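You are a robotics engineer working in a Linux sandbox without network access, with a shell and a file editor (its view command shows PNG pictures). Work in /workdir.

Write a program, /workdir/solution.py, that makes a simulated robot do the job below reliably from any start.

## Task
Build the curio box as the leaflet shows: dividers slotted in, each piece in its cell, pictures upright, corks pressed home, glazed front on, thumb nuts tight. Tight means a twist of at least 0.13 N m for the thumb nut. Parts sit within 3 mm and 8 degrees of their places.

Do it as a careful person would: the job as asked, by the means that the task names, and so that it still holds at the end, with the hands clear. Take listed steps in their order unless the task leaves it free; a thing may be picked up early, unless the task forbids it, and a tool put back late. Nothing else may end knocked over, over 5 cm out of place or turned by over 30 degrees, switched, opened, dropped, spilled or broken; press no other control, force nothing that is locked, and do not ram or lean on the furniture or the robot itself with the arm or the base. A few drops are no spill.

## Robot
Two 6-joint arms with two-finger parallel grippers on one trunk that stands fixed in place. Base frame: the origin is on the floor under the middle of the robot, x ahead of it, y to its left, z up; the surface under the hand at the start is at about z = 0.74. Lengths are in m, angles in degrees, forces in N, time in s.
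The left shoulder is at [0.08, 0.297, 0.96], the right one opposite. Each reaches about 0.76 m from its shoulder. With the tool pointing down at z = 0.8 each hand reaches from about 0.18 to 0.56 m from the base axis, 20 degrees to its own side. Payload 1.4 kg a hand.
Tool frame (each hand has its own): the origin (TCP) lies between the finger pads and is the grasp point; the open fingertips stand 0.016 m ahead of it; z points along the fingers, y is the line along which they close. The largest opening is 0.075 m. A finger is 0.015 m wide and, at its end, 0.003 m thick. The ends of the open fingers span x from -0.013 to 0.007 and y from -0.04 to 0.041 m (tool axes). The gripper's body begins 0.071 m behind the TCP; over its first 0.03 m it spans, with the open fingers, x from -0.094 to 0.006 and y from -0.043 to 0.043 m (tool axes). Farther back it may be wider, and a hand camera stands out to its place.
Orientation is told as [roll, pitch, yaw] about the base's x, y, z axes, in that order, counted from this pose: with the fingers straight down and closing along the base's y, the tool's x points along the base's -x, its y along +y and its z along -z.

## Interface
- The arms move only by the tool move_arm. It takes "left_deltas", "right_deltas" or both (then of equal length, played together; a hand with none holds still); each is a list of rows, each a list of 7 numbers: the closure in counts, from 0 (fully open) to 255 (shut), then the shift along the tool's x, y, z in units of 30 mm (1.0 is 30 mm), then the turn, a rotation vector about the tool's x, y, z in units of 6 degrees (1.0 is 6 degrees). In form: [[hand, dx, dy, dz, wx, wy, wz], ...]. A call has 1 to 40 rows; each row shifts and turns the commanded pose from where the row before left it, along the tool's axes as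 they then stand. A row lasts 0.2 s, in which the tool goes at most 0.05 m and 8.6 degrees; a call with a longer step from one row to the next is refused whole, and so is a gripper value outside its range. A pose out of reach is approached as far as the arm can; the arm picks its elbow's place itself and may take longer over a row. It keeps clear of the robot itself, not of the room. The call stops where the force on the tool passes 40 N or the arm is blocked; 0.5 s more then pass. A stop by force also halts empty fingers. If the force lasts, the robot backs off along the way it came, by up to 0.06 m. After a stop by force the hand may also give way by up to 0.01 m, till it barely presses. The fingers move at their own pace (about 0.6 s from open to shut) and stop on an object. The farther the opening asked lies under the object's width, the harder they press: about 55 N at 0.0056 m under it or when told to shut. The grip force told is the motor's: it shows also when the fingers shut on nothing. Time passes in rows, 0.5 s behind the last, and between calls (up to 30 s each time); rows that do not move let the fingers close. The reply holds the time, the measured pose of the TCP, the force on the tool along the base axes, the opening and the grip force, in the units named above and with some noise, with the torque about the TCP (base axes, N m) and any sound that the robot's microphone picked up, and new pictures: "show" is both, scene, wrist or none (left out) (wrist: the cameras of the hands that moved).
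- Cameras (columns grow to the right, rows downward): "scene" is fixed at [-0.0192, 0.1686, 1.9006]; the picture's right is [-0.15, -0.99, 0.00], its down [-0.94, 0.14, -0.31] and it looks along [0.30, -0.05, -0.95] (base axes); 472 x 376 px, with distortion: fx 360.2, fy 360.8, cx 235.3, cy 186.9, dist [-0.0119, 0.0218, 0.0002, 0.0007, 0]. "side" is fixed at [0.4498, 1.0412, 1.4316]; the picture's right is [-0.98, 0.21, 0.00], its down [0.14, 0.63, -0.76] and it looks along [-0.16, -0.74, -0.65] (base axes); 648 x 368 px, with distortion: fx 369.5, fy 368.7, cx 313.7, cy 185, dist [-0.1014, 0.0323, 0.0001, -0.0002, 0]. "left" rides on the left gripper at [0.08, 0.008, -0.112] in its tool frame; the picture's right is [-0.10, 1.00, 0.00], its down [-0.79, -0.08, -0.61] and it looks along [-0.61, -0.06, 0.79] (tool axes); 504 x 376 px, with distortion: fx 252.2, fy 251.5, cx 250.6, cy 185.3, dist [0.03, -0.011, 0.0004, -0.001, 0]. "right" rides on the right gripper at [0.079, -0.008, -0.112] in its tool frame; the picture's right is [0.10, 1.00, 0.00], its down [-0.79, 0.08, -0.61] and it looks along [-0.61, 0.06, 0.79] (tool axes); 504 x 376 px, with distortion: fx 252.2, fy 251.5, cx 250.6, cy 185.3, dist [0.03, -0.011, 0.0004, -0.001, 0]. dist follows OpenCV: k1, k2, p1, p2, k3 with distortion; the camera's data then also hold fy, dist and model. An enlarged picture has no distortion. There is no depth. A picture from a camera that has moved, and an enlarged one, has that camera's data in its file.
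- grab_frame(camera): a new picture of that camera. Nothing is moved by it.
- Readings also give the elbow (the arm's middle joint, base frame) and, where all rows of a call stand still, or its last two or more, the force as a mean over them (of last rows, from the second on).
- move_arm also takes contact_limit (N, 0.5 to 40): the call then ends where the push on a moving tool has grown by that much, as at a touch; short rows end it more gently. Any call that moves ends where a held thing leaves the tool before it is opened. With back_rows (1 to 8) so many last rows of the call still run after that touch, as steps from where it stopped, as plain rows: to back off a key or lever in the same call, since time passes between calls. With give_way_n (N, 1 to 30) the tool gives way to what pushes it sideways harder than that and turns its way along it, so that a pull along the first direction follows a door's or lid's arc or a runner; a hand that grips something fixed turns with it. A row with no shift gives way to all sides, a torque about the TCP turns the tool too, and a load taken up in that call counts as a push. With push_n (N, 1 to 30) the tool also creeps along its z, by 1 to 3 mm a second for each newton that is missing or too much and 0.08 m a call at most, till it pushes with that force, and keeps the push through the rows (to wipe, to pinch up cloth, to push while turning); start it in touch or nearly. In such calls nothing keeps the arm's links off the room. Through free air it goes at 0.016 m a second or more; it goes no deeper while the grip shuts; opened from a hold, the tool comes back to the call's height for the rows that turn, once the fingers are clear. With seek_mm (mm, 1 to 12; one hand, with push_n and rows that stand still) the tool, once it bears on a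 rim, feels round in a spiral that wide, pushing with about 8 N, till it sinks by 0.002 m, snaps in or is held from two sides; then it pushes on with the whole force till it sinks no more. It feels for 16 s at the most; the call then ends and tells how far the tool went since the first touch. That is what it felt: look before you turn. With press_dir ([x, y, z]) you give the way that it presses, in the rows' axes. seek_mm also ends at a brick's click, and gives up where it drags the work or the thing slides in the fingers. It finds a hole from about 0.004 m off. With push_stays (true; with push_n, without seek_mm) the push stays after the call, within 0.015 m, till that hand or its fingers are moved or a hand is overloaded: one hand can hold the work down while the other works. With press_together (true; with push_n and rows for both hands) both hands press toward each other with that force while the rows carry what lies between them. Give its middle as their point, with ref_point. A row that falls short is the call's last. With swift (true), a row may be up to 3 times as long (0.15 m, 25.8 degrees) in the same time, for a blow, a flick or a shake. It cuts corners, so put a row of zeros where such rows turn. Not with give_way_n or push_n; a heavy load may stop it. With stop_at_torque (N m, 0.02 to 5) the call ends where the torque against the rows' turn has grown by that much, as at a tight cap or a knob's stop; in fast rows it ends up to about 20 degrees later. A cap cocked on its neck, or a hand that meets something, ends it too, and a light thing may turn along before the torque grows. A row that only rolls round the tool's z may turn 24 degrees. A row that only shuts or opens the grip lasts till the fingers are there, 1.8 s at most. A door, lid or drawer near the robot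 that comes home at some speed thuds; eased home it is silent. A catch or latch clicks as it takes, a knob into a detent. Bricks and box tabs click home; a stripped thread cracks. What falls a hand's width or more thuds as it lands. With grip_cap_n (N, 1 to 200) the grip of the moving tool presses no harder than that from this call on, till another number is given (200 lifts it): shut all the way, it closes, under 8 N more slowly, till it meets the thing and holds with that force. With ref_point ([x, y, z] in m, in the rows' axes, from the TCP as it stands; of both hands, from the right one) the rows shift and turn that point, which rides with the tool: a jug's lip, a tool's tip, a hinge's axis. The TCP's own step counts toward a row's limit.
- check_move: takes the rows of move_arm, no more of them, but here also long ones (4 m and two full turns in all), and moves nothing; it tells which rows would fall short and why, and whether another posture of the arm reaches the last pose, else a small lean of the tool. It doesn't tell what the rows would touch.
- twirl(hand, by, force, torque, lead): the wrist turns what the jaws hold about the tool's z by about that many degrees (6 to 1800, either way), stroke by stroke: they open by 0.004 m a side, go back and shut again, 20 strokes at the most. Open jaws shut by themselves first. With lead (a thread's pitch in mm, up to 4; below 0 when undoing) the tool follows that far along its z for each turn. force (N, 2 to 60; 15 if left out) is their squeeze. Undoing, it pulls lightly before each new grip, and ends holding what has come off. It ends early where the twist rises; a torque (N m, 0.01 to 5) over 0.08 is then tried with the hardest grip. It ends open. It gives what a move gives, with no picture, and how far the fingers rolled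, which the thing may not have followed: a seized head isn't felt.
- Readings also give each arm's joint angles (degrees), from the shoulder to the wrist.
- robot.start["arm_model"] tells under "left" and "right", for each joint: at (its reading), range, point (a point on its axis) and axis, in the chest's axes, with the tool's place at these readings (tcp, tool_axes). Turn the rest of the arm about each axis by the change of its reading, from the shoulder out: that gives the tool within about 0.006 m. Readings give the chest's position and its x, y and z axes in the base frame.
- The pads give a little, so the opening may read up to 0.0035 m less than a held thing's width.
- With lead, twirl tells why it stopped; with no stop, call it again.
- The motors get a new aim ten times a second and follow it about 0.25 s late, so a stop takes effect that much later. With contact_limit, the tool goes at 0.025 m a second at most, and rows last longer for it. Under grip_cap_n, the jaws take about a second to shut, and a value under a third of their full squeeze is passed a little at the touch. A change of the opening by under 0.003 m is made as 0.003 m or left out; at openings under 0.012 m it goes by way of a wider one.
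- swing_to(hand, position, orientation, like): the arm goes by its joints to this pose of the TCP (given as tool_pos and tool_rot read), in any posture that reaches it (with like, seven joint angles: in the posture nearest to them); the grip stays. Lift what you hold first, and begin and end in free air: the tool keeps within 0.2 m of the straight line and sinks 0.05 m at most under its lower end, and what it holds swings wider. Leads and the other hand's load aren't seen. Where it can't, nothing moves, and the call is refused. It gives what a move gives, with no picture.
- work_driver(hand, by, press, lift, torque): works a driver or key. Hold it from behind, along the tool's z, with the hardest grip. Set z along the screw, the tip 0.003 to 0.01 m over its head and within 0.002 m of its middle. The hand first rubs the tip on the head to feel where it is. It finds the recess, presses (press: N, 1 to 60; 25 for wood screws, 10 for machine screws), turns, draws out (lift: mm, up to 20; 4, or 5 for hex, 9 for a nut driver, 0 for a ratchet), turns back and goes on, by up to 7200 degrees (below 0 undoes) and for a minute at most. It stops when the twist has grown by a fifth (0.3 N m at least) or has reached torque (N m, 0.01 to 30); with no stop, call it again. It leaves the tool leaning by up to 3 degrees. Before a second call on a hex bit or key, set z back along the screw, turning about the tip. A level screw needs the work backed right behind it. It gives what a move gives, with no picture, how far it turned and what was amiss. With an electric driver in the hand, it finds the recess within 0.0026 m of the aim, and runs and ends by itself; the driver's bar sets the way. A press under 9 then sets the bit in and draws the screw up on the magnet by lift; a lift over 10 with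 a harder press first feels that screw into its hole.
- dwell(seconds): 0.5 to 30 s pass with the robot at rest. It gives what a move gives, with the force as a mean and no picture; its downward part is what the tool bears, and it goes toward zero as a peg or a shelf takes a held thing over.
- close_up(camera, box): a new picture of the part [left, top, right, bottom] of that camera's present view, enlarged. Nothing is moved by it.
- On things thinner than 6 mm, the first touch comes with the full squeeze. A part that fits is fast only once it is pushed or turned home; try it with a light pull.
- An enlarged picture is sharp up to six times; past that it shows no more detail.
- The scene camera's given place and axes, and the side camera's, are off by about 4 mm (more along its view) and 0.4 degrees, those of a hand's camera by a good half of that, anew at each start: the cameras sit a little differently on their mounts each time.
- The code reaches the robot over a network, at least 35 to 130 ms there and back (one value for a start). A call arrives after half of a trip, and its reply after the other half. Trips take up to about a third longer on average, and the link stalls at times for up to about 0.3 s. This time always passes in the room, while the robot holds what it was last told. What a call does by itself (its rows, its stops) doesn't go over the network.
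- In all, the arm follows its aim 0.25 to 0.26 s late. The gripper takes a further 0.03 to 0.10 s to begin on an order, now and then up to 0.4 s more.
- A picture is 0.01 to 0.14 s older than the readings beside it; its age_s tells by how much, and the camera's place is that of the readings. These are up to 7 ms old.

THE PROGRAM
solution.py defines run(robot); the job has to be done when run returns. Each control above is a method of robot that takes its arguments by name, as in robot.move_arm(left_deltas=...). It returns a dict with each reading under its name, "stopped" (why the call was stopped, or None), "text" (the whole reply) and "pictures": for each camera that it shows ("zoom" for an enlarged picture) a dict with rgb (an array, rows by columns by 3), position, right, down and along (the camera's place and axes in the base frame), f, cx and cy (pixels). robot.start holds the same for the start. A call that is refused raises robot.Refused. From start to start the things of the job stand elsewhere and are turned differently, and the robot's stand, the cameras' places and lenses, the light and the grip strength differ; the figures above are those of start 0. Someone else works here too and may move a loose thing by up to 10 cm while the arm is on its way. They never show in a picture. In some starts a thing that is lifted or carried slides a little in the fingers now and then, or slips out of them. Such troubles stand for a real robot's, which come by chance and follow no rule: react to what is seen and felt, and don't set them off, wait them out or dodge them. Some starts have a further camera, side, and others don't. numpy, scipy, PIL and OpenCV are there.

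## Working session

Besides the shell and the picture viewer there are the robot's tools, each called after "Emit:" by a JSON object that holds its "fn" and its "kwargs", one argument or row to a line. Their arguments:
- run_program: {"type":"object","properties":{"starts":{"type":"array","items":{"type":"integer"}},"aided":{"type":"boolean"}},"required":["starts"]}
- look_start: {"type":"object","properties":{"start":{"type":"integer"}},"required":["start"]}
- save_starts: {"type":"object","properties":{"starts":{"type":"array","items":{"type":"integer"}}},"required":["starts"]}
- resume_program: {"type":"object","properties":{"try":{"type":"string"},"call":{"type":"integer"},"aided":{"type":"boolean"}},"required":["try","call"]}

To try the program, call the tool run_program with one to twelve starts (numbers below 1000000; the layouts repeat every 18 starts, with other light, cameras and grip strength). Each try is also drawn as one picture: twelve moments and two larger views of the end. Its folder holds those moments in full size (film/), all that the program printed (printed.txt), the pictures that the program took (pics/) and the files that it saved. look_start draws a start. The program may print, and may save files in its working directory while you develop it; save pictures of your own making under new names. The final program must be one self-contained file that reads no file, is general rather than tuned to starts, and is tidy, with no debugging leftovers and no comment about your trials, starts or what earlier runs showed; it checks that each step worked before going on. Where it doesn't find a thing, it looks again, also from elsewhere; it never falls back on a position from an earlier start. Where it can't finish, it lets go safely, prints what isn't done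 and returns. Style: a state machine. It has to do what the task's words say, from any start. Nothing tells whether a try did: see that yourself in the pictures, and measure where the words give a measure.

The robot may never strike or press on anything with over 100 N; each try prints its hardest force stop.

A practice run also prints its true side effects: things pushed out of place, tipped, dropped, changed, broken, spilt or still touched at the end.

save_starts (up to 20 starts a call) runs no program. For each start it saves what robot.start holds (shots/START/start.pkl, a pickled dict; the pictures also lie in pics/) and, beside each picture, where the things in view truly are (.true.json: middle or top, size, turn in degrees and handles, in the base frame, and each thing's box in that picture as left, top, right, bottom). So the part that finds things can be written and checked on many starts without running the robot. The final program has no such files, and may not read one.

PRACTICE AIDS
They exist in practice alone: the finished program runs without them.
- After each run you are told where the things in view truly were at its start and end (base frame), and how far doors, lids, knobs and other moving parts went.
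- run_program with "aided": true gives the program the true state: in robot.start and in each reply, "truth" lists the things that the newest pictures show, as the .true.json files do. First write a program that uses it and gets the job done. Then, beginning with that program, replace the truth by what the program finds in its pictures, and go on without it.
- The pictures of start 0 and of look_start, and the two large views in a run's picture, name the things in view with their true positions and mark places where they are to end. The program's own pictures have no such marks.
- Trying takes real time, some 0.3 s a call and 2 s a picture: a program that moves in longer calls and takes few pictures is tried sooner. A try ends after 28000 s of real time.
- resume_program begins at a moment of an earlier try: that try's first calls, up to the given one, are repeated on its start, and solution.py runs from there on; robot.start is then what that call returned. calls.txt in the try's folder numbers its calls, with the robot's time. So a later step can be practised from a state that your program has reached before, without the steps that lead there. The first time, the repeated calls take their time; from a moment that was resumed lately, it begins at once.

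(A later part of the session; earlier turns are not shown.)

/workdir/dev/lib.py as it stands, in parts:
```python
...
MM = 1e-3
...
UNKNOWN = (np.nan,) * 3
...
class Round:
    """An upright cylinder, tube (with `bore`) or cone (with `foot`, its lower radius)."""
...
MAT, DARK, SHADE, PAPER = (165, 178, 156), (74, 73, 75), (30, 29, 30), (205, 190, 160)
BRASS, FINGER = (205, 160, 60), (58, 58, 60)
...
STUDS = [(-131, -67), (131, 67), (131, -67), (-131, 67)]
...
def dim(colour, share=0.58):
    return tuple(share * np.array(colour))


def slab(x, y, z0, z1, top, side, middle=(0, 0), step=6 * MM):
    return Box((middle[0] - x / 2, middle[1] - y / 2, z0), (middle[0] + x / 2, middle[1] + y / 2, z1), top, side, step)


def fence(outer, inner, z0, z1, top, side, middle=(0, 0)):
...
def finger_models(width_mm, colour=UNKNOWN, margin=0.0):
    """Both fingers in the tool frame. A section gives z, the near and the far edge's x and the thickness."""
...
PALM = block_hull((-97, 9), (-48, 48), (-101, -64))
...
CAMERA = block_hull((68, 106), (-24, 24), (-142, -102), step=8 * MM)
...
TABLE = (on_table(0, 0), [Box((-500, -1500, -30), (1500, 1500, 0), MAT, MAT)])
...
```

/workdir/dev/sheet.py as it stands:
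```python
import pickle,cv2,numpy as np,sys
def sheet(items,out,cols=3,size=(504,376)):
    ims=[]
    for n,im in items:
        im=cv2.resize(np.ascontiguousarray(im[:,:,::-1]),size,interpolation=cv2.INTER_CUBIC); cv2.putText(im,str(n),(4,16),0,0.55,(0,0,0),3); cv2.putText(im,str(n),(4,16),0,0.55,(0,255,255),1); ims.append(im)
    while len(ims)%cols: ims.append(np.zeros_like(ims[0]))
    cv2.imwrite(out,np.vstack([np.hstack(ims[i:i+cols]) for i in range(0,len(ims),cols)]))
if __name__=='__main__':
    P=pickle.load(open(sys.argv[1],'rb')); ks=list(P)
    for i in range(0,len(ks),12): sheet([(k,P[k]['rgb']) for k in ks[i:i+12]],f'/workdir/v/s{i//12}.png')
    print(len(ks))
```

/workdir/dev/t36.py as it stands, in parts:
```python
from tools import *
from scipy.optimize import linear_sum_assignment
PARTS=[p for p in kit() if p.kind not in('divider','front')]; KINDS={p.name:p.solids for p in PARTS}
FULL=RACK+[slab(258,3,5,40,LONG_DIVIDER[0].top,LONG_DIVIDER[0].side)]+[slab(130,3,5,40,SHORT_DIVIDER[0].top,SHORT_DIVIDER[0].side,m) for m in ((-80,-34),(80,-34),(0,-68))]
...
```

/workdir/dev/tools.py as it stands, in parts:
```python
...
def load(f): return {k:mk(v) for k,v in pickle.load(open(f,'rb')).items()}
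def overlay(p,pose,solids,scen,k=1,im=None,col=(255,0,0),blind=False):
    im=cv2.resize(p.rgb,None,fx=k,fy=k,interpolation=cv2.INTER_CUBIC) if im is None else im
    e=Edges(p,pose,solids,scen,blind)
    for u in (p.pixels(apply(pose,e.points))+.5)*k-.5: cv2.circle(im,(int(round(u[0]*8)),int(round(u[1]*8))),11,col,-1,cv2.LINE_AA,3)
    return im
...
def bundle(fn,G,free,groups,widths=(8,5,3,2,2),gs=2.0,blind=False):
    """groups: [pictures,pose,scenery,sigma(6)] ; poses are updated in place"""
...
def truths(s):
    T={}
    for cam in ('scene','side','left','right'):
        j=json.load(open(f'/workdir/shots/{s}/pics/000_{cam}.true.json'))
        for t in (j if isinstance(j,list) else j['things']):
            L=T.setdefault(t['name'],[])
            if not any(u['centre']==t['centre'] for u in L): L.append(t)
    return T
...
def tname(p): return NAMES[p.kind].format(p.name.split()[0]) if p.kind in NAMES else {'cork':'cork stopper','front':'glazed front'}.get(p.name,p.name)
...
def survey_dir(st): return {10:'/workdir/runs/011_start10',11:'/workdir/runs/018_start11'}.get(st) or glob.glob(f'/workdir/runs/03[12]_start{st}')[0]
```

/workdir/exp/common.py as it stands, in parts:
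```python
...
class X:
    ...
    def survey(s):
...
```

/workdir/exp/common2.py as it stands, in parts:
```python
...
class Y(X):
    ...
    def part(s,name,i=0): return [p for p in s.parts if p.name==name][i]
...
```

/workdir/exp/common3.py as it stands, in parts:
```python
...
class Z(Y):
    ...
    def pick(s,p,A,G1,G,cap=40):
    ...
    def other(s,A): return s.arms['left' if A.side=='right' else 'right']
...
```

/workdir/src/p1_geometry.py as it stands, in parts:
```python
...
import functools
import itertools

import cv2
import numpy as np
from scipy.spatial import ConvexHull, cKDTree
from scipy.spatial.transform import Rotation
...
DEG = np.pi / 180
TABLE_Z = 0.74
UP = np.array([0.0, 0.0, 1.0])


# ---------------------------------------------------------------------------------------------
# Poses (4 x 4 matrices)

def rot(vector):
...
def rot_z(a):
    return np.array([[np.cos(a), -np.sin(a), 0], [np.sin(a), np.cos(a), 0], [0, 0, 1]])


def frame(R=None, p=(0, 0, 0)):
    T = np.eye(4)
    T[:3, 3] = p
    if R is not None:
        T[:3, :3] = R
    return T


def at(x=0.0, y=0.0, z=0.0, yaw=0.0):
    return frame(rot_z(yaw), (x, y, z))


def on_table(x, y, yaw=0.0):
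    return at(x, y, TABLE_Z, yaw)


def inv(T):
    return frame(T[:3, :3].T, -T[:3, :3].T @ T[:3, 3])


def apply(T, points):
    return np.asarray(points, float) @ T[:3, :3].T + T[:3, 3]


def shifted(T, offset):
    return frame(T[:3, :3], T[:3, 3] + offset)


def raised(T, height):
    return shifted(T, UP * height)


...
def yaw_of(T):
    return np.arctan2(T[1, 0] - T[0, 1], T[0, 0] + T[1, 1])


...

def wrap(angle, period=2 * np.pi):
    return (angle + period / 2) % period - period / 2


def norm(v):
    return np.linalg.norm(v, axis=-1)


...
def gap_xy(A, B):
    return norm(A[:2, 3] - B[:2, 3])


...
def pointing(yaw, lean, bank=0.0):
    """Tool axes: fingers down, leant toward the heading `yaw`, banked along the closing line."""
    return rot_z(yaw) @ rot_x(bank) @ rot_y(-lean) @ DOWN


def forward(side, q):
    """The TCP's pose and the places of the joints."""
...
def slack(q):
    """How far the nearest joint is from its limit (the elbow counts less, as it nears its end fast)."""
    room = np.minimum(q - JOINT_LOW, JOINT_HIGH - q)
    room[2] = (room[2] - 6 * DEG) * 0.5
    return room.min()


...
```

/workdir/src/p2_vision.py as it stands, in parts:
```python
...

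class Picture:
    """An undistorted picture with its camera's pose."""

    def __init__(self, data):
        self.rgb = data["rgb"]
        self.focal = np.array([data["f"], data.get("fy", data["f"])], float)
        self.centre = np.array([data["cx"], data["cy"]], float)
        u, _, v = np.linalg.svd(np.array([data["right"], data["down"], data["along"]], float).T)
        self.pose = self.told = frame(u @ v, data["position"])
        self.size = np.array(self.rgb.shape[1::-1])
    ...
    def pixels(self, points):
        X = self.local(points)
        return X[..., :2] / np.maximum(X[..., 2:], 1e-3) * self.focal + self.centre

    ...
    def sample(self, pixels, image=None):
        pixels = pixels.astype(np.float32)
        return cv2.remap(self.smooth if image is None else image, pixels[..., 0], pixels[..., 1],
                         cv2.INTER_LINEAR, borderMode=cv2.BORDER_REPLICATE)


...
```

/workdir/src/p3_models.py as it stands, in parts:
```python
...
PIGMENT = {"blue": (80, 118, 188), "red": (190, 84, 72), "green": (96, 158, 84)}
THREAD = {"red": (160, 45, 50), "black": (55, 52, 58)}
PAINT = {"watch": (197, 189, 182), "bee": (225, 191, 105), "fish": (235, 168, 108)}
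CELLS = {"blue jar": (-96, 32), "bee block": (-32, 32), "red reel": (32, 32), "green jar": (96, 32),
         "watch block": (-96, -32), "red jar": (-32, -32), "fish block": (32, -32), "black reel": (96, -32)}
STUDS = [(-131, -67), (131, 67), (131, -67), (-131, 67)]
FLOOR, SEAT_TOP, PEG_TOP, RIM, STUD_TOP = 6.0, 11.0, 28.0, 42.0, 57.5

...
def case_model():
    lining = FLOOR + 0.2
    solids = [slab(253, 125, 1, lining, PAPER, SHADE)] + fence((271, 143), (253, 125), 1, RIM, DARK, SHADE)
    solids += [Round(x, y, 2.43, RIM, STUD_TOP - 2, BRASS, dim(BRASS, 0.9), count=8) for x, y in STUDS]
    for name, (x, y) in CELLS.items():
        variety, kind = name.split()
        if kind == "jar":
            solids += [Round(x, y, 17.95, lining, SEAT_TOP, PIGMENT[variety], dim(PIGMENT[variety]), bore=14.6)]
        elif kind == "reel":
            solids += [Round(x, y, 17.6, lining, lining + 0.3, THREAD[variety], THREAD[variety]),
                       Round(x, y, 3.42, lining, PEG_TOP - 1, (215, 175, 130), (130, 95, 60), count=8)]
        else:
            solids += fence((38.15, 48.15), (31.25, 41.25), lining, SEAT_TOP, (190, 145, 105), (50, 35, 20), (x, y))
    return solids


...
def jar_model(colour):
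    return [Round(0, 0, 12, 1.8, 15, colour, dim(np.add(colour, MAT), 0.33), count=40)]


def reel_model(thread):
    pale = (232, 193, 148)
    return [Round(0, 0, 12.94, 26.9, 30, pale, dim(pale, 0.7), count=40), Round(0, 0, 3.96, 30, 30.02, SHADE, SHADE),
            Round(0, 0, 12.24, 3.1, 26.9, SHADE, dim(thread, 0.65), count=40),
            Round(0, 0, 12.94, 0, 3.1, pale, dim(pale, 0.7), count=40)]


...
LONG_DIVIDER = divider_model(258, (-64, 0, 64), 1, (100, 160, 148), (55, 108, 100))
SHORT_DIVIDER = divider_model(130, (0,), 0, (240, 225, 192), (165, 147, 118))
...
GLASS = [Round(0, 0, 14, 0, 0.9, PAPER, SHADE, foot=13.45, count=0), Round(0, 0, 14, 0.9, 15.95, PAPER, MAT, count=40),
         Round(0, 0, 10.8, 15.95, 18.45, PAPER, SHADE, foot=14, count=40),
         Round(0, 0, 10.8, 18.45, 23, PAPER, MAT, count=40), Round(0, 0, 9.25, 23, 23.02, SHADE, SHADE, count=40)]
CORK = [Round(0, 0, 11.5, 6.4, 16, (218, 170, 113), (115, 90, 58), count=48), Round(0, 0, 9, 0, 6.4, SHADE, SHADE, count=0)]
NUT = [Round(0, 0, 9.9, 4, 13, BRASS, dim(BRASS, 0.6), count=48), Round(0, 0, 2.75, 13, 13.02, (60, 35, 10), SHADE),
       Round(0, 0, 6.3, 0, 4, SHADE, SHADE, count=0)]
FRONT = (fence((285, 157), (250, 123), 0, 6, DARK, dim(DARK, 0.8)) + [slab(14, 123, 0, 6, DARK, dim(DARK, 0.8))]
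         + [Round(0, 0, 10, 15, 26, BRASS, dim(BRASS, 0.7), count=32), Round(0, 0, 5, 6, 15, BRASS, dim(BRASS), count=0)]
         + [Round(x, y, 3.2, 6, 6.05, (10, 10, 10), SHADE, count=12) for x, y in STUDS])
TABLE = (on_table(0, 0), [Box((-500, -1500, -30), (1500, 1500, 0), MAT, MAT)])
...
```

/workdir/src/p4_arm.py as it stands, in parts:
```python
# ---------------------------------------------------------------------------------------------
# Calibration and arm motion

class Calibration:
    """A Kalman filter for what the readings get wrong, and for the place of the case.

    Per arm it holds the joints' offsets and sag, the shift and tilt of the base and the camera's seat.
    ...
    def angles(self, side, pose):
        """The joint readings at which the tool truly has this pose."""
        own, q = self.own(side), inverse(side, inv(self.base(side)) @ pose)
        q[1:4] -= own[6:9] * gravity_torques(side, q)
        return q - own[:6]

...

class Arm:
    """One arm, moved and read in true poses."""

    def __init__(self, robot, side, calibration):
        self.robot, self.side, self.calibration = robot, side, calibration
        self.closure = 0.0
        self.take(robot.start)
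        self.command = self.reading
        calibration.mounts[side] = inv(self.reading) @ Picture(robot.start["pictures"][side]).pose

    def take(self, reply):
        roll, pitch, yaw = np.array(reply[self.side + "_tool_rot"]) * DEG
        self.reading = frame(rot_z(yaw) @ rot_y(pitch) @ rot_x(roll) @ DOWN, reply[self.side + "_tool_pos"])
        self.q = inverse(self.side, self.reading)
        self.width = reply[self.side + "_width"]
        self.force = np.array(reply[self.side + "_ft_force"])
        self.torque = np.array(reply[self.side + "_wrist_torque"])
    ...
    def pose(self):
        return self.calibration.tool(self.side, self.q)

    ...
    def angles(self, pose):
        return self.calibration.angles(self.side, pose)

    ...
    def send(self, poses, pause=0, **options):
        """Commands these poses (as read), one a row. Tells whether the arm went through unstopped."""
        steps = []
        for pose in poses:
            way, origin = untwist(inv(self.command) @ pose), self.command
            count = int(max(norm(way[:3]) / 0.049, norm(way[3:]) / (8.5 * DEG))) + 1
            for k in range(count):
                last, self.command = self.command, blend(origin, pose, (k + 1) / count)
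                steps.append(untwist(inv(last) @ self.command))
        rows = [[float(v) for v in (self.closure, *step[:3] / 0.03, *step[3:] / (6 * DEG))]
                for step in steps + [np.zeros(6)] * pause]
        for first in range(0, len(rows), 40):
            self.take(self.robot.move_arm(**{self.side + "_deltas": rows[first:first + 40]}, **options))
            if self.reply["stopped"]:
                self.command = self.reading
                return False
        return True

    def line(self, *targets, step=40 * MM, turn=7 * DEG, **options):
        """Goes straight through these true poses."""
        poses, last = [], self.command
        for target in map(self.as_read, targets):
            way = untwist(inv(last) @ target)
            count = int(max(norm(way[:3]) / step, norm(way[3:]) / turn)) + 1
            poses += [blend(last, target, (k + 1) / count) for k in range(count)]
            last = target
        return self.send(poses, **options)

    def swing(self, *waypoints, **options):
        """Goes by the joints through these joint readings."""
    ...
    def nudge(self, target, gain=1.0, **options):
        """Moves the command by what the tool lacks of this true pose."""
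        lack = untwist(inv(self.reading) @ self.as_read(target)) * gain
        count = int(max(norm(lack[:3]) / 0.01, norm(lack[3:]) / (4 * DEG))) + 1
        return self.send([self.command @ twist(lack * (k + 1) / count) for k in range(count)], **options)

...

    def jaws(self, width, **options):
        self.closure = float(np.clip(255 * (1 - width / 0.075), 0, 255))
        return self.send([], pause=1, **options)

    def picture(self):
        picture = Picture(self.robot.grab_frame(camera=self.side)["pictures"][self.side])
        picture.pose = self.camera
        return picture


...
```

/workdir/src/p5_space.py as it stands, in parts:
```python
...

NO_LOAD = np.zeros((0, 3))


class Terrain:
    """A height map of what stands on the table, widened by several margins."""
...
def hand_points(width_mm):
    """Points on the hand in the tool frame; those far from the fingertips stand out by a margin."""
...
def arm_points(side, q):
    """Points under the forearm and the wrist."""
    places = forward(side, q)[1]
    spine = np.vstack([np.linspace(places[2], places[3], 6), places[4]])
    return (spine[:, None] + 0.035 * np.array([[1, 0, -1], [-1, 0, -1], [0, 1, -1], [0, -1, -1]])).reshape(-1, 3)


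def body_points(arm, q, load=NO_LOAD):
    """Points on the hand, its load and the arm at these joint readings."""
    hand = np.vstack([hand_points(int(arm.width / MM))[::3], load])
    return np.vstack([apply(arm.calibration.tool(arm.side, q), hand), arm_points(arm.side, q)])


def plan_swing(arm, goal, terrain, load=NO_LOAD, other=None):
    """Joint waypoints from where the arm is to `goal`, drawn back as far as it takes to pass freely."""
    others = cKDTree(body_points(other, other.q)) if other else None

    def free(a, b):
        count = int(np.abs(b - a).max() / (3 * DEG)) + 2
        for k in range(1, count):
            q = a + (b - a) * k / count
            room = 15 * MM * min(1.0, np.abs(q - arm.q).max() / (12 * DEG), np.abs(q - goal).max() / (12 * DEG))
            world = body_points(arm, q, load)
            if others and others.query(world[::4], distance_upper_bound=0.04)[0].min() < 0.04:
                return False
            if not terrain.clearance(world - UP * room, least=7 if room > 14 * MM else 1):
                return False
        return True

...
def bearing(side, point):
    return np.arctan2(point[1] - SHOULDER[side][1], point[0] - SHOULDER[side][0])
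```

```bash
cd /workdir; ls -d runs/02[6-9]* runs/030*; grep -h lag runs/030*/log.txt | cut -c1-105 | head -30; grep -h "   T" runs/027*/log.txt runs/028*/log.txt | cut -c1-130 | sed -n '1,3p;10,16p'
```

```text
runs/026_start11
runs/027_start11
runs/028_start11
runs/029_start11
runs/030_start11
200 0 lag [-0.   0.4 -0.2  0.9 -0.4  1.2] T [18.  7.  8.] F [-0.3 -0.9 -0.7] w 18.4 59.8 []
200 1 lag [-0.4  0.4 -0.3  1.1 -0.9  1.4] T [30.  7. 14.] F [-0.3 -1.4 -0.5] w 18.2 60.5 []
200 2 lag [-0.3  0.3 -0.2  0.9 -0.8  1.8] T [17.  7. 18.] F [ 0.3 -1.2  1.8] w 18.2 59.7 []
200 3 lag [-0.2  0.5 -0.4  1.1 -0.6  2.2] T [13. 12. 28.] F [-0.7 -0.4  0.8] w 18.2 59.8 []
200 4 lag [-0.3  0.5 -0.5  1.1 -0.6  2.5] T [22.  3. 25.] F [-0.2 -2.   0. ] w 18.2 60.0 []
200 5 lag [-0.4  0.4 -0.3  1.  -0.8  2.6] T [35. 11. 29.] F [-0.1 -2.5  0.4] w 18.2 59.9 []
200 6 lag [-0.3  0.4 -0.2  0.9 -0.6  2.6] T [ 6. 30. 32.] F [-1.1 -0.2  0.7] w 18.4 59.8 []
200 7 lag [-0.3  0.2  0.1  0.6 -0.6  2.6] T [-8.  0. 28.] F [ 2.8  0.3 -0.7] w 18.4 59.4 []
200 8 lag [-0.3  0.3  0.   0.9 -0.6  2.7] T [13.  6. 42.] F [ 0.5 -1.5  0. ] w 18.6 59.9 []
200 9 lag [-0.2  0.2  0.   0.9 -0.6  2.5] T [16. -4. 27.] F [-0.2 -1.6  1.1] w 18.6 60.2 []
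200 10 lag [-0.2  0.2  0.1  0.8 -0.8  1.6] T [ 14. -17.  14.] F [-1.1 -1.6  0.7] w 18.6 60.3 []
200 11 lag [ 0.1  0.1  0.3  0.7 -0.7  1.1] T [-18.  -6.   0.] F [2.3 0.4 0.4] w 18.4 60.4 []
200 12 lag [-0.2 -0.   0.4  0.7 -0.7  2. ] T [18.  0. 25.] F [ 0.7 -1.2  1.3] w 18.2 59.5 []
200 13 lag [-0.1 -0.2  0.5  0.6 -0.7  3.1] T [22.  4. 36.] F [ 1.3 -2.2  2.6] w 18.4 60.1 []
201 0 lag [-0.2  0.3 -0.1  0.8 -0.3  1.9] T [ 2.  8. 27.] F [ 3.3 -1.1  0. ] w 18.4 60.0 []
201 1 lag [-0.3  0.2  0.   0.6 -0.4  2.5] T [16.  6. 27.] F [-0.2 -1.   0.1] w 18.4 59.7 []
201 2 lag [-0.3  0.2 -0.1  0.8 -0.4  3.1] T [14. 15. 33.] F [-0.8 -1.1 -0.1] w 18.6 60.4 []
201 3 lag [-0.1  0.3 -0.1  1.  -0.3  2.4] T [ 5. 25. 32.] F [0.9 0.6 0.8] w 18.6 60.4 []
201 4 lag [-0.2  0.3 -0.2  1.1 -0.5  1.8] T [12.  9. 21.] F [-0.6 -1.1  0.2] w 18.6 59.9 []
201 5 lag [-0.1  0.4 -0.4  1.3 -0.5  1.5] T [14. 13. 13.] F [ 0.  -1.4  0.2] w 18.4 60.5 []
201 6 lag [-0.1  0.2 -0.1  1.1 -0.6  1.6] T [23. -3. 14.] F [ 0.3 -1.9  1.5] w 18.2 59.8 []
201 7 lag [-0.3  0.2 -0.1  1.  -0.7  2.6] T [30. -1. 42.] F [ 1.3 -0.9  0.1] w 18.2 60.0 []
201 8 lag [-0.3  0.3 -0.2  1.2 -0.6  3. ] T [ 5.  1. 44.] F [ 0.  -0.5  0. ] w 18.4 60.0 []
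201 9 lag [-0.3  0.3 -0.1  1.2 -0.7  2.9] T [23. -9. 32.] F [-0.1 -1.2  0.5] w 18.6 60.0 []
201 10 lag [-0.3  0.2 -0.   1.2 -0.9  2.1] T [12. -6. 22.] F [-1.1 -0.5  1.5] w 18.6 59.7 []
201 11 lag [ 0.1  0.1  0.1  1.1 -0.7  1.8] T [ 3.  6. 15.] F [ 1.2 -2.   1.5] w 18.6 60.1 []
201 12 lag [-0.1 -0.   0.3  0.9 -1.   1.5] T [ 18. -24.  14.] F [-0.3 -2.   0.8] w 18.4 59.9 []
201 13 lag [-0.1 -0.2  0.5  0.8 -1.   2.2] T [  4. -18.  27.] F [-0.4 -2.   1.8] w 18.2 59.5 []
202 0 lag [-0.1  0.1  0.2  0.8 -0.2  0.8] T [15.  7.  9.] F [-3.7 -0.1 -0.2] w 18.4 59.8 []
202 1 lag [-0.4  0.3 -0.   1.  -0.4  1.7] T [ -8. -18.  25.] F [-3.8  0.1 -0.5] w 18.2 59.9 []
   T [5. 8. 6. 5.] F [ 0.4 -0.6  2.5] 271.0 []
   T [5. 6. 5. 0.] F [-1.7  1.6  2.2] 287.9 []
   T [5. 4. 4. 8.] F [-2.3 -1.2  0.5] 304.3 []
   T [8. 8. 4. 9.] F [ 4.1 -1.7 -0.4] 421.1 []
   T [5. 7. 8. 8.] F [-2.5 -1.3  1.4] 437.6 []
   T [ 2. 12. 13.  6.] F [ 0.4  0.1 -0.5] 454.4 []
   T [5.] F [-1.  -0.5  1.1] 269.5 []
   T [6.] F [-2.4 -0.8  0.8] 284.1 []
   T [4.] F [ 1.6 -1.2  1.6] 298.8 []
   T [7.] F [ 0.1 -0.9  2.4] 313.6 []
```

```bash
cd /workdir/dev; cat > t45.py <<'E'
from tools import *
P=load('../runs/025_start11/pics.pkl'); print(list(P))
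def fn(G):
    S=fence((G['X'],G['Y']),(G['x'],G['y']),0,G['t'],DARK,dim(DARK,.7))+[slab(G['b'],123,0,G['t'],DARK,dim(DARK,.7))]
    return S+[Round(0,0,G['r'],G['k0'],G['k1'],BRASS,dim(BRASS,.7),count=32),Round(0,0,5,6,15,BRASS,dim(BRASS),count=0)]+[Round(x,y,G['h'],G['t'],G['t']+.05,(10,10,10),SHADE,count=12) for x,y in STUDS]
G=dict(X=285,Y=157,x=250,y=123,t=6,b=14,r=10,k0=15,k1=26,h=3.2)
Q=load('../runs/011_start10/pics.pkl'); print(list(Q))
hand=lambda p:(p.tool,finger_models(round(p.w/MM),UNKNOWN,2.)+[PALM,CAMERA])
groups=[[[P[k]],P[k].fit,[TABLE,hand(P[k])],np.array([.003]*3+[.02]*3)] for k in P if k in('lift','front_hover','hover','hoverb','up0','up1','up0b')and hasattr(P[k],'tool')]
G=bundle(fn,G,list(G),groups,widths=(4,3,3,2,2),gs=1.)
sheet([(i,overlay(g[0][0],g[1],fn(G),g[2],2)) for i,g in enumerate(groups[:4])],'../v/a.png',2,(900,670))
E
python3 t45.py
```

```text
['lift', 'hover', 'hoverb', 'up0', 'up0b', 'up1', 'up1b', 'up2', 'up2b', 'up3', 'up3b', 'up4', 'up4b', 'up5', 'up5b', 'up6', 'up6b', 'up7', 'up7b', 'down', 'downb', 'wig', 'wigb', 'push', 'pushb', 'wig2', 'wig2b']
['cal_right0', 'cal_right1', 'cal_right2', 'cal_right3', 'cal_right4', 'cal_right5', 'cal_right6']
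{'X': 285.06, 'Y': 156.85, 'x': 249.93, 'y': 123.07, 't': 5.9, 'b': 13.95, 'r': 9.62, 'k0': 15.16, 'k1': 26.92, 'h': 2.95} inl 0.71 1413
```

View /workdir/v/a.png

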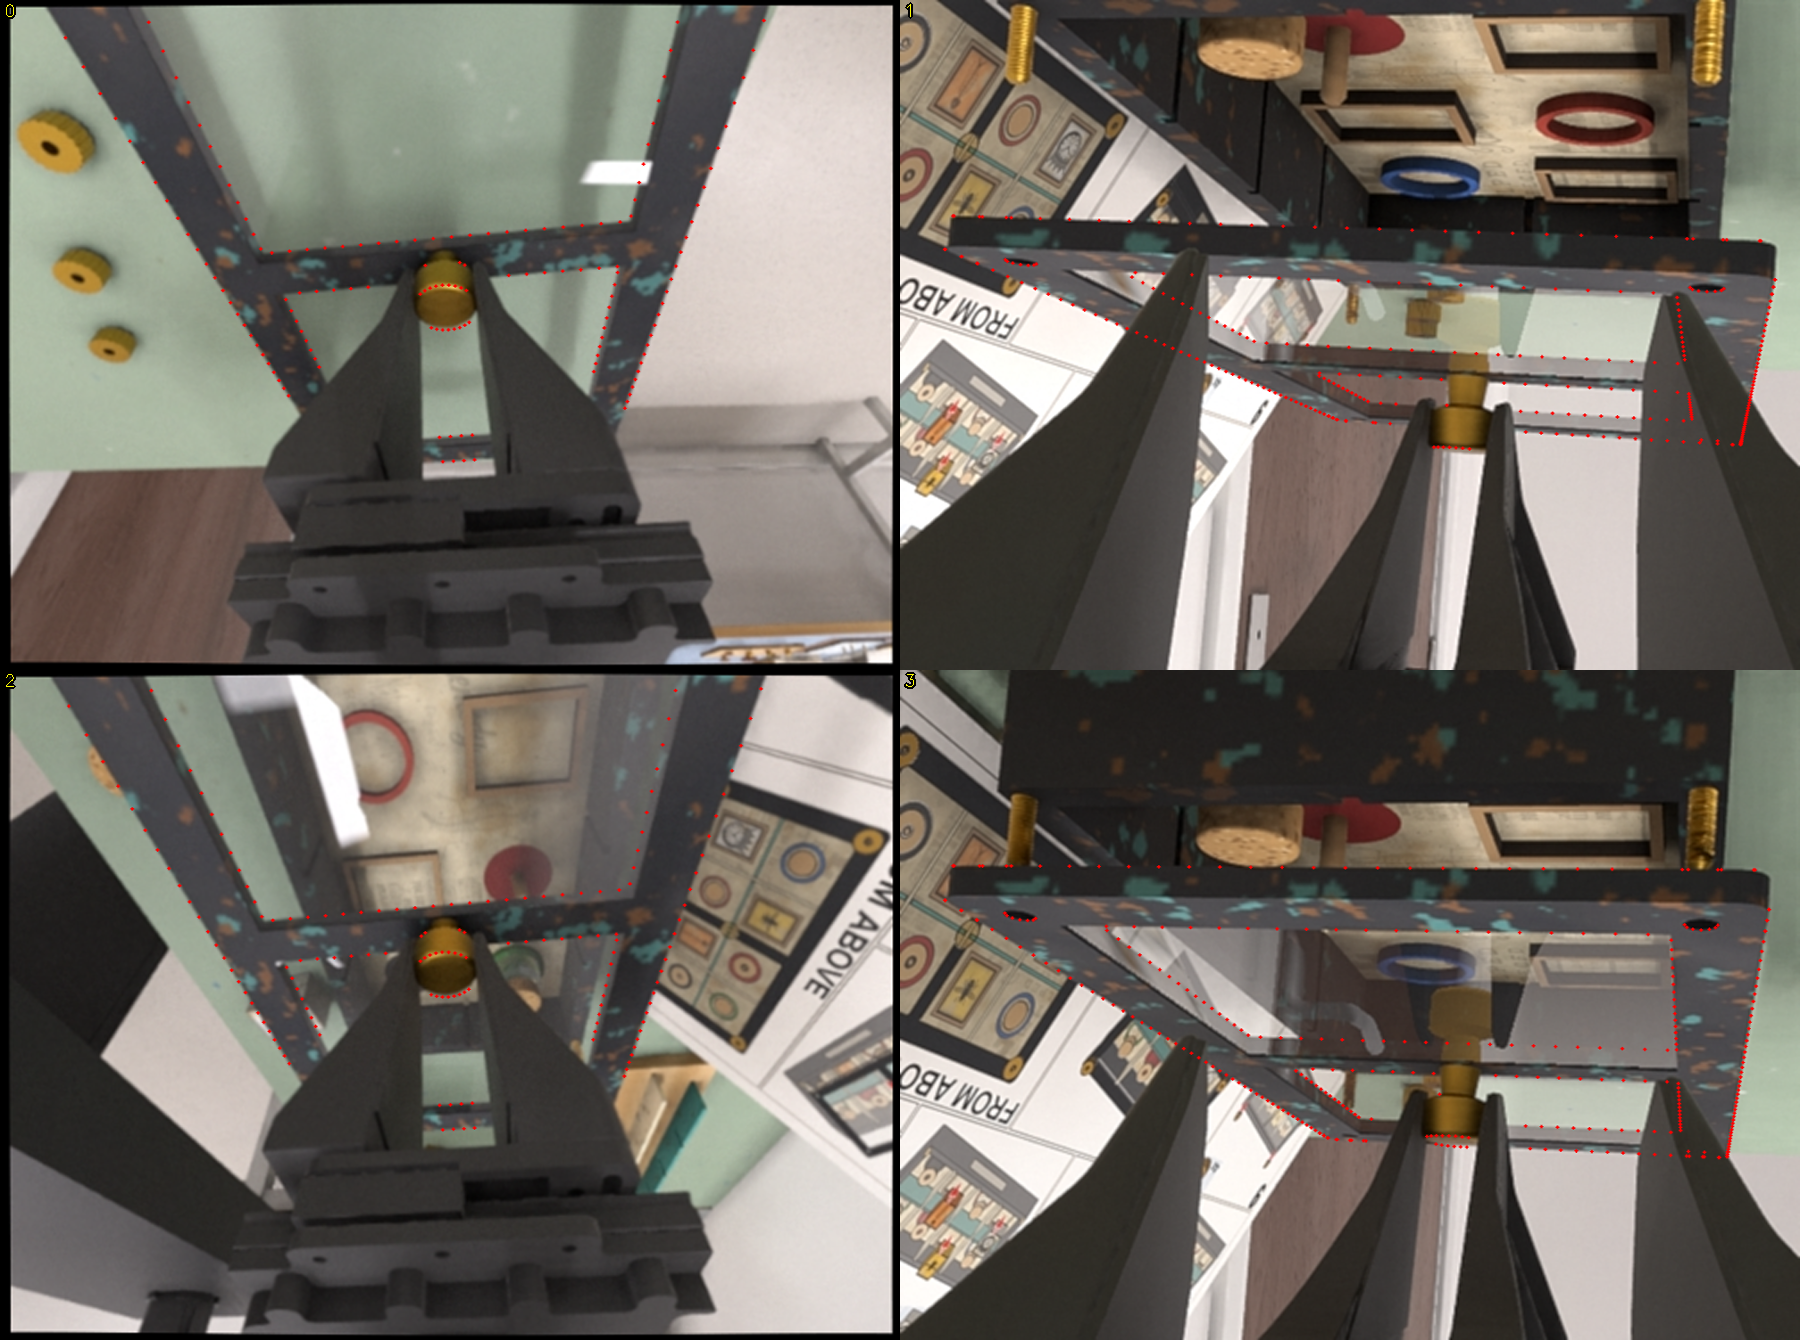

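```bash
cd /workdir; python3 - <<'E'
def edit(path,*pairs):
    s=open(path).read()
    for a,b in zip(pairs[::2],pairs[1::2]):
        assert s.count(a)==1,(path,a,s.count(a))
        s=s.replace(a,b)
    open(path,'w').write(s)
open('dev/ed.py','w').write('''def edit(path,*pairs):
    path='/workdir/src/'+path if not path.startswith('/') else path
    s=open(path).read()
    for a,b in zip(pairs[::2],pairs[1::2]):
        assert s.count(a)==1,(path,a,s.count(a))
        s=s.replace(a,b)
    open(path,'w').write(s)
def between(path,a,b,new):
    path='/workdir/src/'+path
    s=open(path).read(); assert s.count(a)==1,(a,s.count(a)); i=s.index(a); j=s.index(b,i+1) if b else len(s)
    open(path,'w').write(s[:i]+new+s[j:])
''')
edit('src/p1_geometry.py','import itertools\n','import itertools\nfrom typing import NamedTuple\n','from scipy.spatial import ConvexHull','from scipy.optimize import linear_sum_assignment\nfrom scipy.spatial import ConvexHull',
'''UP = np.array([0.0, 0.0, 1.0])
''','''UP = np.array([0.0, 0.0, 1.0])


class Trouble(Exception):
    """A step can't go on as planned."""
''',
'''def wrap(angle''','''def levelled(T):
    return on_table(*T[:2, 3], yaw_of(T))


def wrap(angle''')
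edit('src/p2_vision.py','''class Picture:
''','''class Posed:
    """A solid that is moved to another pose."""

    def __init__(self, pose, solid):
        self.pose, self.solid, self.top, self.side = pose, solid, solid.top, solid.side

    def hit(self, origin, rays):
        return self.solid.hit(apply(inv(self.pose), origin), rays @ self.pose[:3, :3])

    def edges(self, eye):
        points, ways = self.solid.edges(apply(inv(self.pose), eye))
        return apply(self.pose, points), ways @ self.pose[:3, :3].T

    def corners(self):
        return apply(self.pose, self.solid.corners())


class Picture:
''')
edit('src/p3_models.py','42.0, 57.5','42.0, 55.5','RIM, STUD_TOP - 2, BRASS','RIM, STUD_TOP, BRASS','Round(0, 0, 10, 15, 26, BRASS','Round(0, 0, 9.8, 15, 27, BRASS','Round(x, y, 3.2, 6, 6.05','Round(x, y, 3.05, 6, 6.05',
'CELLS = {','''DRAWINGS = {
    "watch": "8858567577 5625246374 2222223243 2111112224 1124332115 2357774416 2456865505 "
             "4675458713 4688478713 4577667505 3466656217 5346330068 6643003798 5787778887",
    "bee": "4445689987 4555689986 5545578886 5544346665 5554015665 3334005433 3222003333 "
           "4443114676 4433015575 4433014565 4544444554 5555544444 5555544444 4555544444",
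    "fish": "4434237654 3443023665 3343003554 3345435444 3345423444 3454422344 4675322343 "
            "5775322333 6665322333 8764323333 9853223343 9844213343 7644114344 6433223434"}
CELLS = {''')
edit('src/p4_arm.py','''class Arm:
    """One arm, moved and read in true poses."""

    def __init__(self, robot, side, calibration):
        self.robot, self.side, self.calibration = robot, side, calibration
        self.closure = 0.0
''','''class Arm:
    """One arm, moved and read in true poses. `load` holds points of what it carries, in the tool frame."""
    PLAY = np.array([0.8, 0.6, 0.6, 0.5, 0.8, 0.8]) * DEG
    STIFFNESS = np.array([80.0, 80, 80, 40, 10, 10])

    def __init__(self, robot, side, calibration):
        self.robot, self.side, self.calibration = robot, side, calibration
        self.closure, self.load = 0.0, NO_LOAD
''',
'''"""Commands these poses (as read), one a row. Tells whether the arm went through unstopped."""''','''"""Commands these poses (as read), one a row."""''',
'''                return False
        return True
''','''                raise Trouble(f"the {self.side} arm stopped: {self.reply['stopped']}")
''',
'''        return self.send(poses, **options)

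    def swing''','''        self.send(poses, **options)

    def swing''',
'''        return self.send(poses, **options)

    def nudge''','''        self.send(poses, **options)

    def nudge''',
'        return self.send([self.command @ twist','        self.send([self.command @ twist',
'''    def jaws(self, width, **options):
        self.closure = float(np.clip(255 * (1 - width / 0.075), 0, 255))
        return self.send([], pause=1, **options)
''','''    def biased(self, pose, bias):
        return forward(self.side, self.angles(pose) + bias)[0]

    def come_down(self, target, bias):
        """Backs off and comes down to the pose, with the joints' play taken up the same way each time."""
        high, middle, low = (self.angles(raised(target, height)) + bias for height in (0.01, 0.004, 0))
        way = np.sign(low - high)
        way[[0, 4, 5]] = 1
        back = high - way * self.PLAY
        self.send([raised(self.command, 0.008)] + [forward(self.side, q)[0] for q in (back, back, high, high, middle, low)])

    def sink(self, depth, rows=3):
        self.send([raised(self.command, -depth * (k + 1) / rows) for k in range(rows)])

    def wiggle(self, radius, turns=2):
        """Circles about the command, wider where the arm is softer."""
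        ring = [[radius * np.cos(a), (radius + 1.5 * MM) * np.sin(a), 0] for a in np.arange(6 * turns) * np.pi / 3]
        self.send([shifted(self.command, rot_z(self.q[0]) @ offset) for offset in ring] + [self.command])

    def leaning(self, q, point, force):
        """The command that makes a point of the tool, held up at these joint readings, bear with this force."""
        here = apply(forward(self.side, q)[0], point)
        slopes = np.array([apply(forward(self.side, q + 1e-5 * step)[0], point) - here for step in np.eye(6)]) / 1e-5
        return forward(self.side, q + slopes @ force / self.STIFFNESS)[0]

    def jaws(self, width, **options):
        self.closure = float(np.clip(255 * (1 - width / 0.075), 0, 255))
        self.send([], pause=1, **options)

    def hand(self, tool=None, margin=1.5):
        """The hand as a body that hides things."""
        return self.pose if tool is None else tool, finger_models(round(self.width / MM), UNKNOWN, margin) + [PALM, CAMERA]
''',
'''# Calibration and arm motion
''','''# Calibration and arm motion

NO_LOAD = np.zeros((0, 3))

''')
edit('src/p5_space.py','''NO_LOAD = np.zeros((0, 3))


''','',
'''def body_points(arm, q, load=NO_LOAD):''','def body_points(arm, q):','[::3], load])','[::3], arm.load])',
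'def plan_swing(arm, goal, terrain, load=NO_LOAD, other=None):','def plan_swing(arm, goal, terrain, other):',
'cKDTree(body_points(other, other.q)) if other else None','cKDTree(body_points(other, other.q))','body_points(arm, q, load)','body_points(arm, q)','if others and others.query','if others.query')
E
cat > src/p6_parts.py <<'E'


# ---------------------------------------------------------------------------------------------
# The parts, and ways to grip and move them

HOVER = 45 * MM
ROUND = np.arange(24) * 15 * DEG
LEANS = np.array([20, 10, 30, 0, 40, -10, 48, -20]) * DEG
FINGERTIP = np.array([5, 0, 16]) * MM
NUT_OPENING, NUT_CAUGHT, NUT_SEATED, CORK_HOME = 32 * MM, 53.1, 48.4, 23.5


class Part:
    """One piece of the kit. `goal` is its pose in the case, `entry` the height at which it meets its seat,
    `tips` how far over its foot the fingertips stay, and `turns` the turns that leave it the same."""

    def __init__(self, name, solids, goal, entry, tips, widths, turns, bulk=None):
        self.name, self.kind, self.solids, self.bulk = name, name.split()[-1], solids, bulk or solids
        self.goal, self.entry, self.tips = at(*np.array(goal[:3]) * MM, *goal[3:]), entry * MM, tips * MM
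        self.widths, self.turns = np.array(widths) * MM, turns
        self.small = self.kind not in ("divider", "front")
        self.points = np.vstack([solid.corners() for solid in self.bulk])
        self.outline = self.points[::4] if self.small else np.vstack([solid.edges(UP)[0] for solid in solids])[::4]
        self.middle = (self.points.min(0) + self.points.max(0)) / 2
        self.pose, self.placed, self.done, self.tries = None, False, False, 0

    def width(self, grip):
        return grip[:2, 1] ** 2 @ self.widths / norm(grip[:2, 1]) ** 2

    def around(self, pose, factor):
        return apply(pose, (self.points - self.middle) * factor + self.middle)

    def grips(self):
        """Ways to hold it: how little each is liked, the tool's pose in the part's frame as it closes, and the
        pose that it has afterwards. These differ where a banked hand takes a divider that then swings into line."""
        yaws = np.arange(4) * np.pi / 2 if self.kind == "block" else [0.0]
        shifts, banks = [0.0], [0.0]
        if self.kind == "divider":
            shifts = np.array([0, -0.25, 0.25, -0.5, 0.5, -0.72, 0.72]) * self.points[:, 0].max()
            banks = np.array([0, -14, 14, -24, 24, -34, 34, -44, 44]) * DEG
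        for yaw, lean, shift, bank in itertools.product(yaws, LEANS, shifts, banks):
            cost = ((lean - 15 * DEG) / (25 * DEG)) ** 2 + (shift / 0.04) ** 2 + 0.3 * (len(yaws) > 1 and np.cos(yaw) > 0.5)
            tips = self.tips + 4 * MM * bool(bank)
            yield (cost + (1 + (bank / (25 * DEG)) ** 2) * bool(bank),
                   grip_at(yaw, lean, tips, shift, bank), grip_at(yaw, lean, tips, shift))


def grip_at(yaw, lean, tips, shift=0.0, bank=0.0):
    """The tool over a point on the x axis, with the lowest corner of its fingertips at the height `tips`."""
    axes = pointing(yaw, lean, bank)
    height = tips + 5 * MM * np.cos(lean) + 6 * MM * abs(np.sin(lean))
    return frame(axes, np.array([shift, 0, height]) - axes[:, 2] * 11 * MM)


def kit():
    """The parts in the leaflet's order."""
    both = np.array([0, np.pi])
    parts = [Part("long divider", LONG_DIVIDER, (0, 0, FLOOR), RIM, 22, (3, 3), both)]
    parts += [Part("short divider", SHORT_DIVIDER, (x, 0, FLOOR, np.pi / 2), RIM, 22, (3, 3), both) for x in (-64, 0, 64)]
    parts += [Part(f"{name} jar", jar_model(colour), (*CELLS[f"{name} jar"], FLOOR), SEAT_TOP, 8, (28, 28), ROUND, GLASS)
              for name, colour in PIGMENT.items()]
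    parts += [Part("cork", CORK, (*CELLS[f"{name} jar"], CORK_HOME + 1.7), FLOOR + 23, 8, (23, 23), ROUND)
              for name in PIGMENT]
    parts += [Part(f"{name} reel", reel_model(colour), (*CELLS[f"{name} reel"], FLOOR), PEG_TOP, 10, (25, 25), ROUND)
              for name, colour in THREAD.items()]
    parts += [Part(f"{name} block", [slab(30, 40, 0, 26, colour, dim(colour, 0.65), step=2 * MM)],
                   (*CELLS[f"{name} block"], FLOOR), SEAT_TOP, 10, (30, 40), [0.0]) for name, colour in PAINT.items()]
    parts += [Part("glazed front", FRONT, (0, 0, RIM), STUD_TOP, 11, (20, 20), both)]
    parts += [Part("thumb nut", NUT, (x, y, NUT_CAUGHT), STUD_TOP, 4.5, (20, 20), ROUND) for x, y in STUDS]
    return parts


def strain(arm, pose, opening, terrain, rise=HOVER):
    """How awkward it is to come down to this tool pose with this opening; infinite where it can't be done."""
    q = arm.angles(pose)
    room = slack(q)
    room = min(room, slack(arm.angles(raised(pose, rise)))) if room > 3 * DEG else room
    if room < 3 * DEG:
        return np.inf
    clearance = terrain.clearance(np.vstack([apply(pose, hand_points(int(opening / MM))), arm_points(arm.side, q)]))
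    return 15 * DEG / room + 5 / clearance + 0.3 * q[5] ** 2 if clearance else np.inf


def easiest(arm, poses, opening, terrain):
    return min(((strain(arm, pose, opening, terrain), pose) for pose in poses), key=lambda option: option[0])


def stroke(arm, nut, grip, terrain):
    """The cost of screwing down a nut with this grip, the tool's pose as a stroke begins, and the stroke's angle."""
    place = frame(None, nut[:3, 3])
    poses = [place @ at(yaw=bearing(arm.side, nut[:3, 3]) + a * DEG) @ grip for a in range(100, -101, -10)]
    good = "".join("x" if strain(arm, pose, NUT_OPENING, terrain, 0.03) < 5.5 else " " for pose in poses)
    longest = max(good.split(" "), key=len)
    if len(longest) < 5:
        return np.inf, poses[0], 0.0
    return 60 / (len(longest) - 1) - 3, poses[good.index(longest)], (len(longest) - 1) * 10 * DEG


class Route(NamedTuple):
    """One carry: the tool's pose in the part's frame as it closes and afterwards, and its pose at the end.
    With a `stage`, the part is put down there on its way."""
    cost: float
    arm: Arm
    pinch: np.ndarray
    grip: np.ndarray
    end: np.ndarray
    stage: np.ndarray = None


class Router:
    """Finds the easiest way to get a part from where it is to its goal."""
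    PICK_ROOM, PLACE_ROOM, EASY, DETOUR = 14 * MM, 7 * MM, 9.0, 4.0

    def __init__(self, arms, part, goal, terrain):
        self.part, self.terrain = part, terrain
        self.ways = [(arm, *grip) for arm in arms for grip in part.grips()]
        ends = {}
        for arm, _, _, grip in self.ways:
            if (arm, grip.tobytes()) not in ends:
                ends[arm, grip.tobytes()] = (stroke(arm, goal, grip, terrain)[:2] if part.kind == "nut"
                                             else self.reach(arm, goal, grip, self.PLACE_ROOM))
        self.ends = [ends[arm, grip.tobytes()] for arm, _, _, grip in self.ways]

    def reach(self, arm, pose, grip, room):
        opening = self.part.width(grip) + room
        return easiest(arm, [pose @ at(yaw=turn) @ grip for turn in self.part.turns], opening, self.terrain)

    def picks(self, pose):
        """For each way of holding, the route that lifts the part from this pose and leads nowhere yet."""
        routes = []
        for arm, cost, pinch, grip in self.ways:
            effort, tool = self.reach(arm, pose, pinch, self.PICK_ROOM)
            turn = inv(pose) @ tool @ inv(pinch)
            routes.append(Route(cost + effort, arm, turn @ pinch, turn @ grip, tool))
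        return routes

    def best(self, pose, stages):
        """The best route from this pose, by way of one of the `stages` if need be; None if there is none."""
        picks = self.picks(pose)
        best = min((pick._replace(cost=pick.cost + cost, end=end) for pick, (cost, end) in zip(picks, self.ends)),
                   key=lambda route: route.cost)
        firsts = sorted((pick for pick in picks if pick.cost < np.inf), key=lambda pick: pick.cost)[:4]
        lasts = sorted(((way[1] + end[0], way[0], way[3]) for way, end in zip(self.ways, self.ends)
                        if end[0] < np.inf and np.array_equal(way[2], way[3])), key=lambda last: last[0])[:4]
        for stage in stages if best.cost > self.EASY and firsts and lasts else ():
            rest = self.DETOUR + 3 * gap_xy(stage, pose) + min(
                cost + self.reach(arm, stage, grip, self.PICK_ROOM)[0] for cost, arm, grip in lasts)
            for first in firsts:
                if first.cost + rest < best.cost:
                    cost, end = self.reach(first.arm, stage, first.grip, self.PICK_ROOM)
                    if first.cost + cost + rest < best.cost:
                        best = first._replace(cost=first.cost + cost + rest, end=end, stage=stage)
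        return best if best.cost < np.inf else None
E
cat >> src/p7_survey.py <<'E'


def read_block(picture, pose, name):
    """Which way the drawing on a block's top lies: how well it matches at best, and the block's pose for that."""
    drawing = np.array([[float(digit) for digit in row] for row in DRAWINGS[name.split()[0]].split()], np.float32)
    drawing = cv2.resize(drawing, None, fx=2, fy=2, interpolation=cv2.INTER_CUBIC)
    x, y = np.meshgrid(np.arange(-14.5, 15) * 1.25, np.arange(18.5, -19, -1) * 1.25)
    options = []
    for turn in np.add.outer([0, 90, 180, 270], [-6, 0, 6]).ravel() * DEG:
        turned = pose @ at(yaw=turn)
        blue = picture.sample(picture.pixels(apply(turned, np.dstack([x, y, 0 * x + 26]) * MM)))[..., 2]
        likeness = cv2.matchTemplate(cv2.GaussianBlur(blue, (0, 0), 0.7), drawing, cv2.TM_CCOEFF_NORMED)
        row, column = np.unravel_index(likeness.argmax(), likeness.shape)
        options.append((float(likeness.max()), turned @ at((column - 5) * 1.25 * MM, (5 - row) * 1.25 * MM)))
    return max(options, key=lambda option: option[0])
E
dev/build.sh; cd dev; cat > t46.py <<'E'
from tools import *
D=pickle.load(open('det.pkl','rb')); K={p.name:p for p in kit()}
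for st in range(18):
    P=list(load(survey_dir(st)+'/survey.pkl').values()); s=f'{st} '
    for n in ('watch block','bee block','fish block'):
        X=dict(D[st][1])[n]; t=truths(st)[tname(K[n])][0]; z=min(P[1:],key=lambda p:np.abs((p.pixels(X[:3,3])-p.size/2)/p.size).max())
        sc,Y=read_block(z,X,n); s+=f'| {sc:.2f} {wrap(yaw_of(Y)-t["yaw"]*DEG)/DEG:4.0f} {gap_xy(X,Y)/MM:.0f}'
    print(s,end='   ' if st%3<2 else '\n')
E
python3 t46.py
```

```text
0 | 0.95    0 2| 0.97    1 1| 0.96   -1 0   1 | 0.95   -2 2| 0.96    0 0| 0.97    1 0   2 | 0.95    1 2| 0.98   -1 0| 0.96    1 0
3 | 0.96    4 1| 0.97   -1 1| 0.97   -1 0   4 | 0.95    2 4| 0.96   -2 1| 0.95   -1 2   5 | 0.97   -1 2| 0.97   -2 0| 0.96    0 0
6 | 0.96    0 1| 0.96   -1 1| 0.96    0 0   7 | 0.97   -2 2| 0.96    1 2| 0.96   -1 1   8 | 0.95   -2 2| 0.98   -0 0| 0.96    0 1
9 | 0.96    0 1| 0.97   -0 1| 0.96    1 0   10 | 0.95    2 2| 0.98    0 1| 0.94   -1 1   11 | 0.94   -4 7| 0.97    0 0| 0.96    3 0
12 | 0.97    0 1| 0.97    1 0| 0.95   -1 0   13 | 0.95    1 1| 0.97    1 0| 0.96    1 0   14 | 0.95   -1 0| 0.98    1 1| 0.96    0 1
15 | 0.94    3 2| 0.97    0 0| 0.97    1 0   16 | 0.96   -2 1| 0.97   -1 0| 0.97   -1 0   17 | 0.95    0 2| 0.98   -2 0| 0.97    2 0/workdir/dev/lib.py:264: RuntimeWarning: divide by zero encountered in scalar divide
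  spread = np.arccos(min(1.0, self.radius / norm(e)))
```

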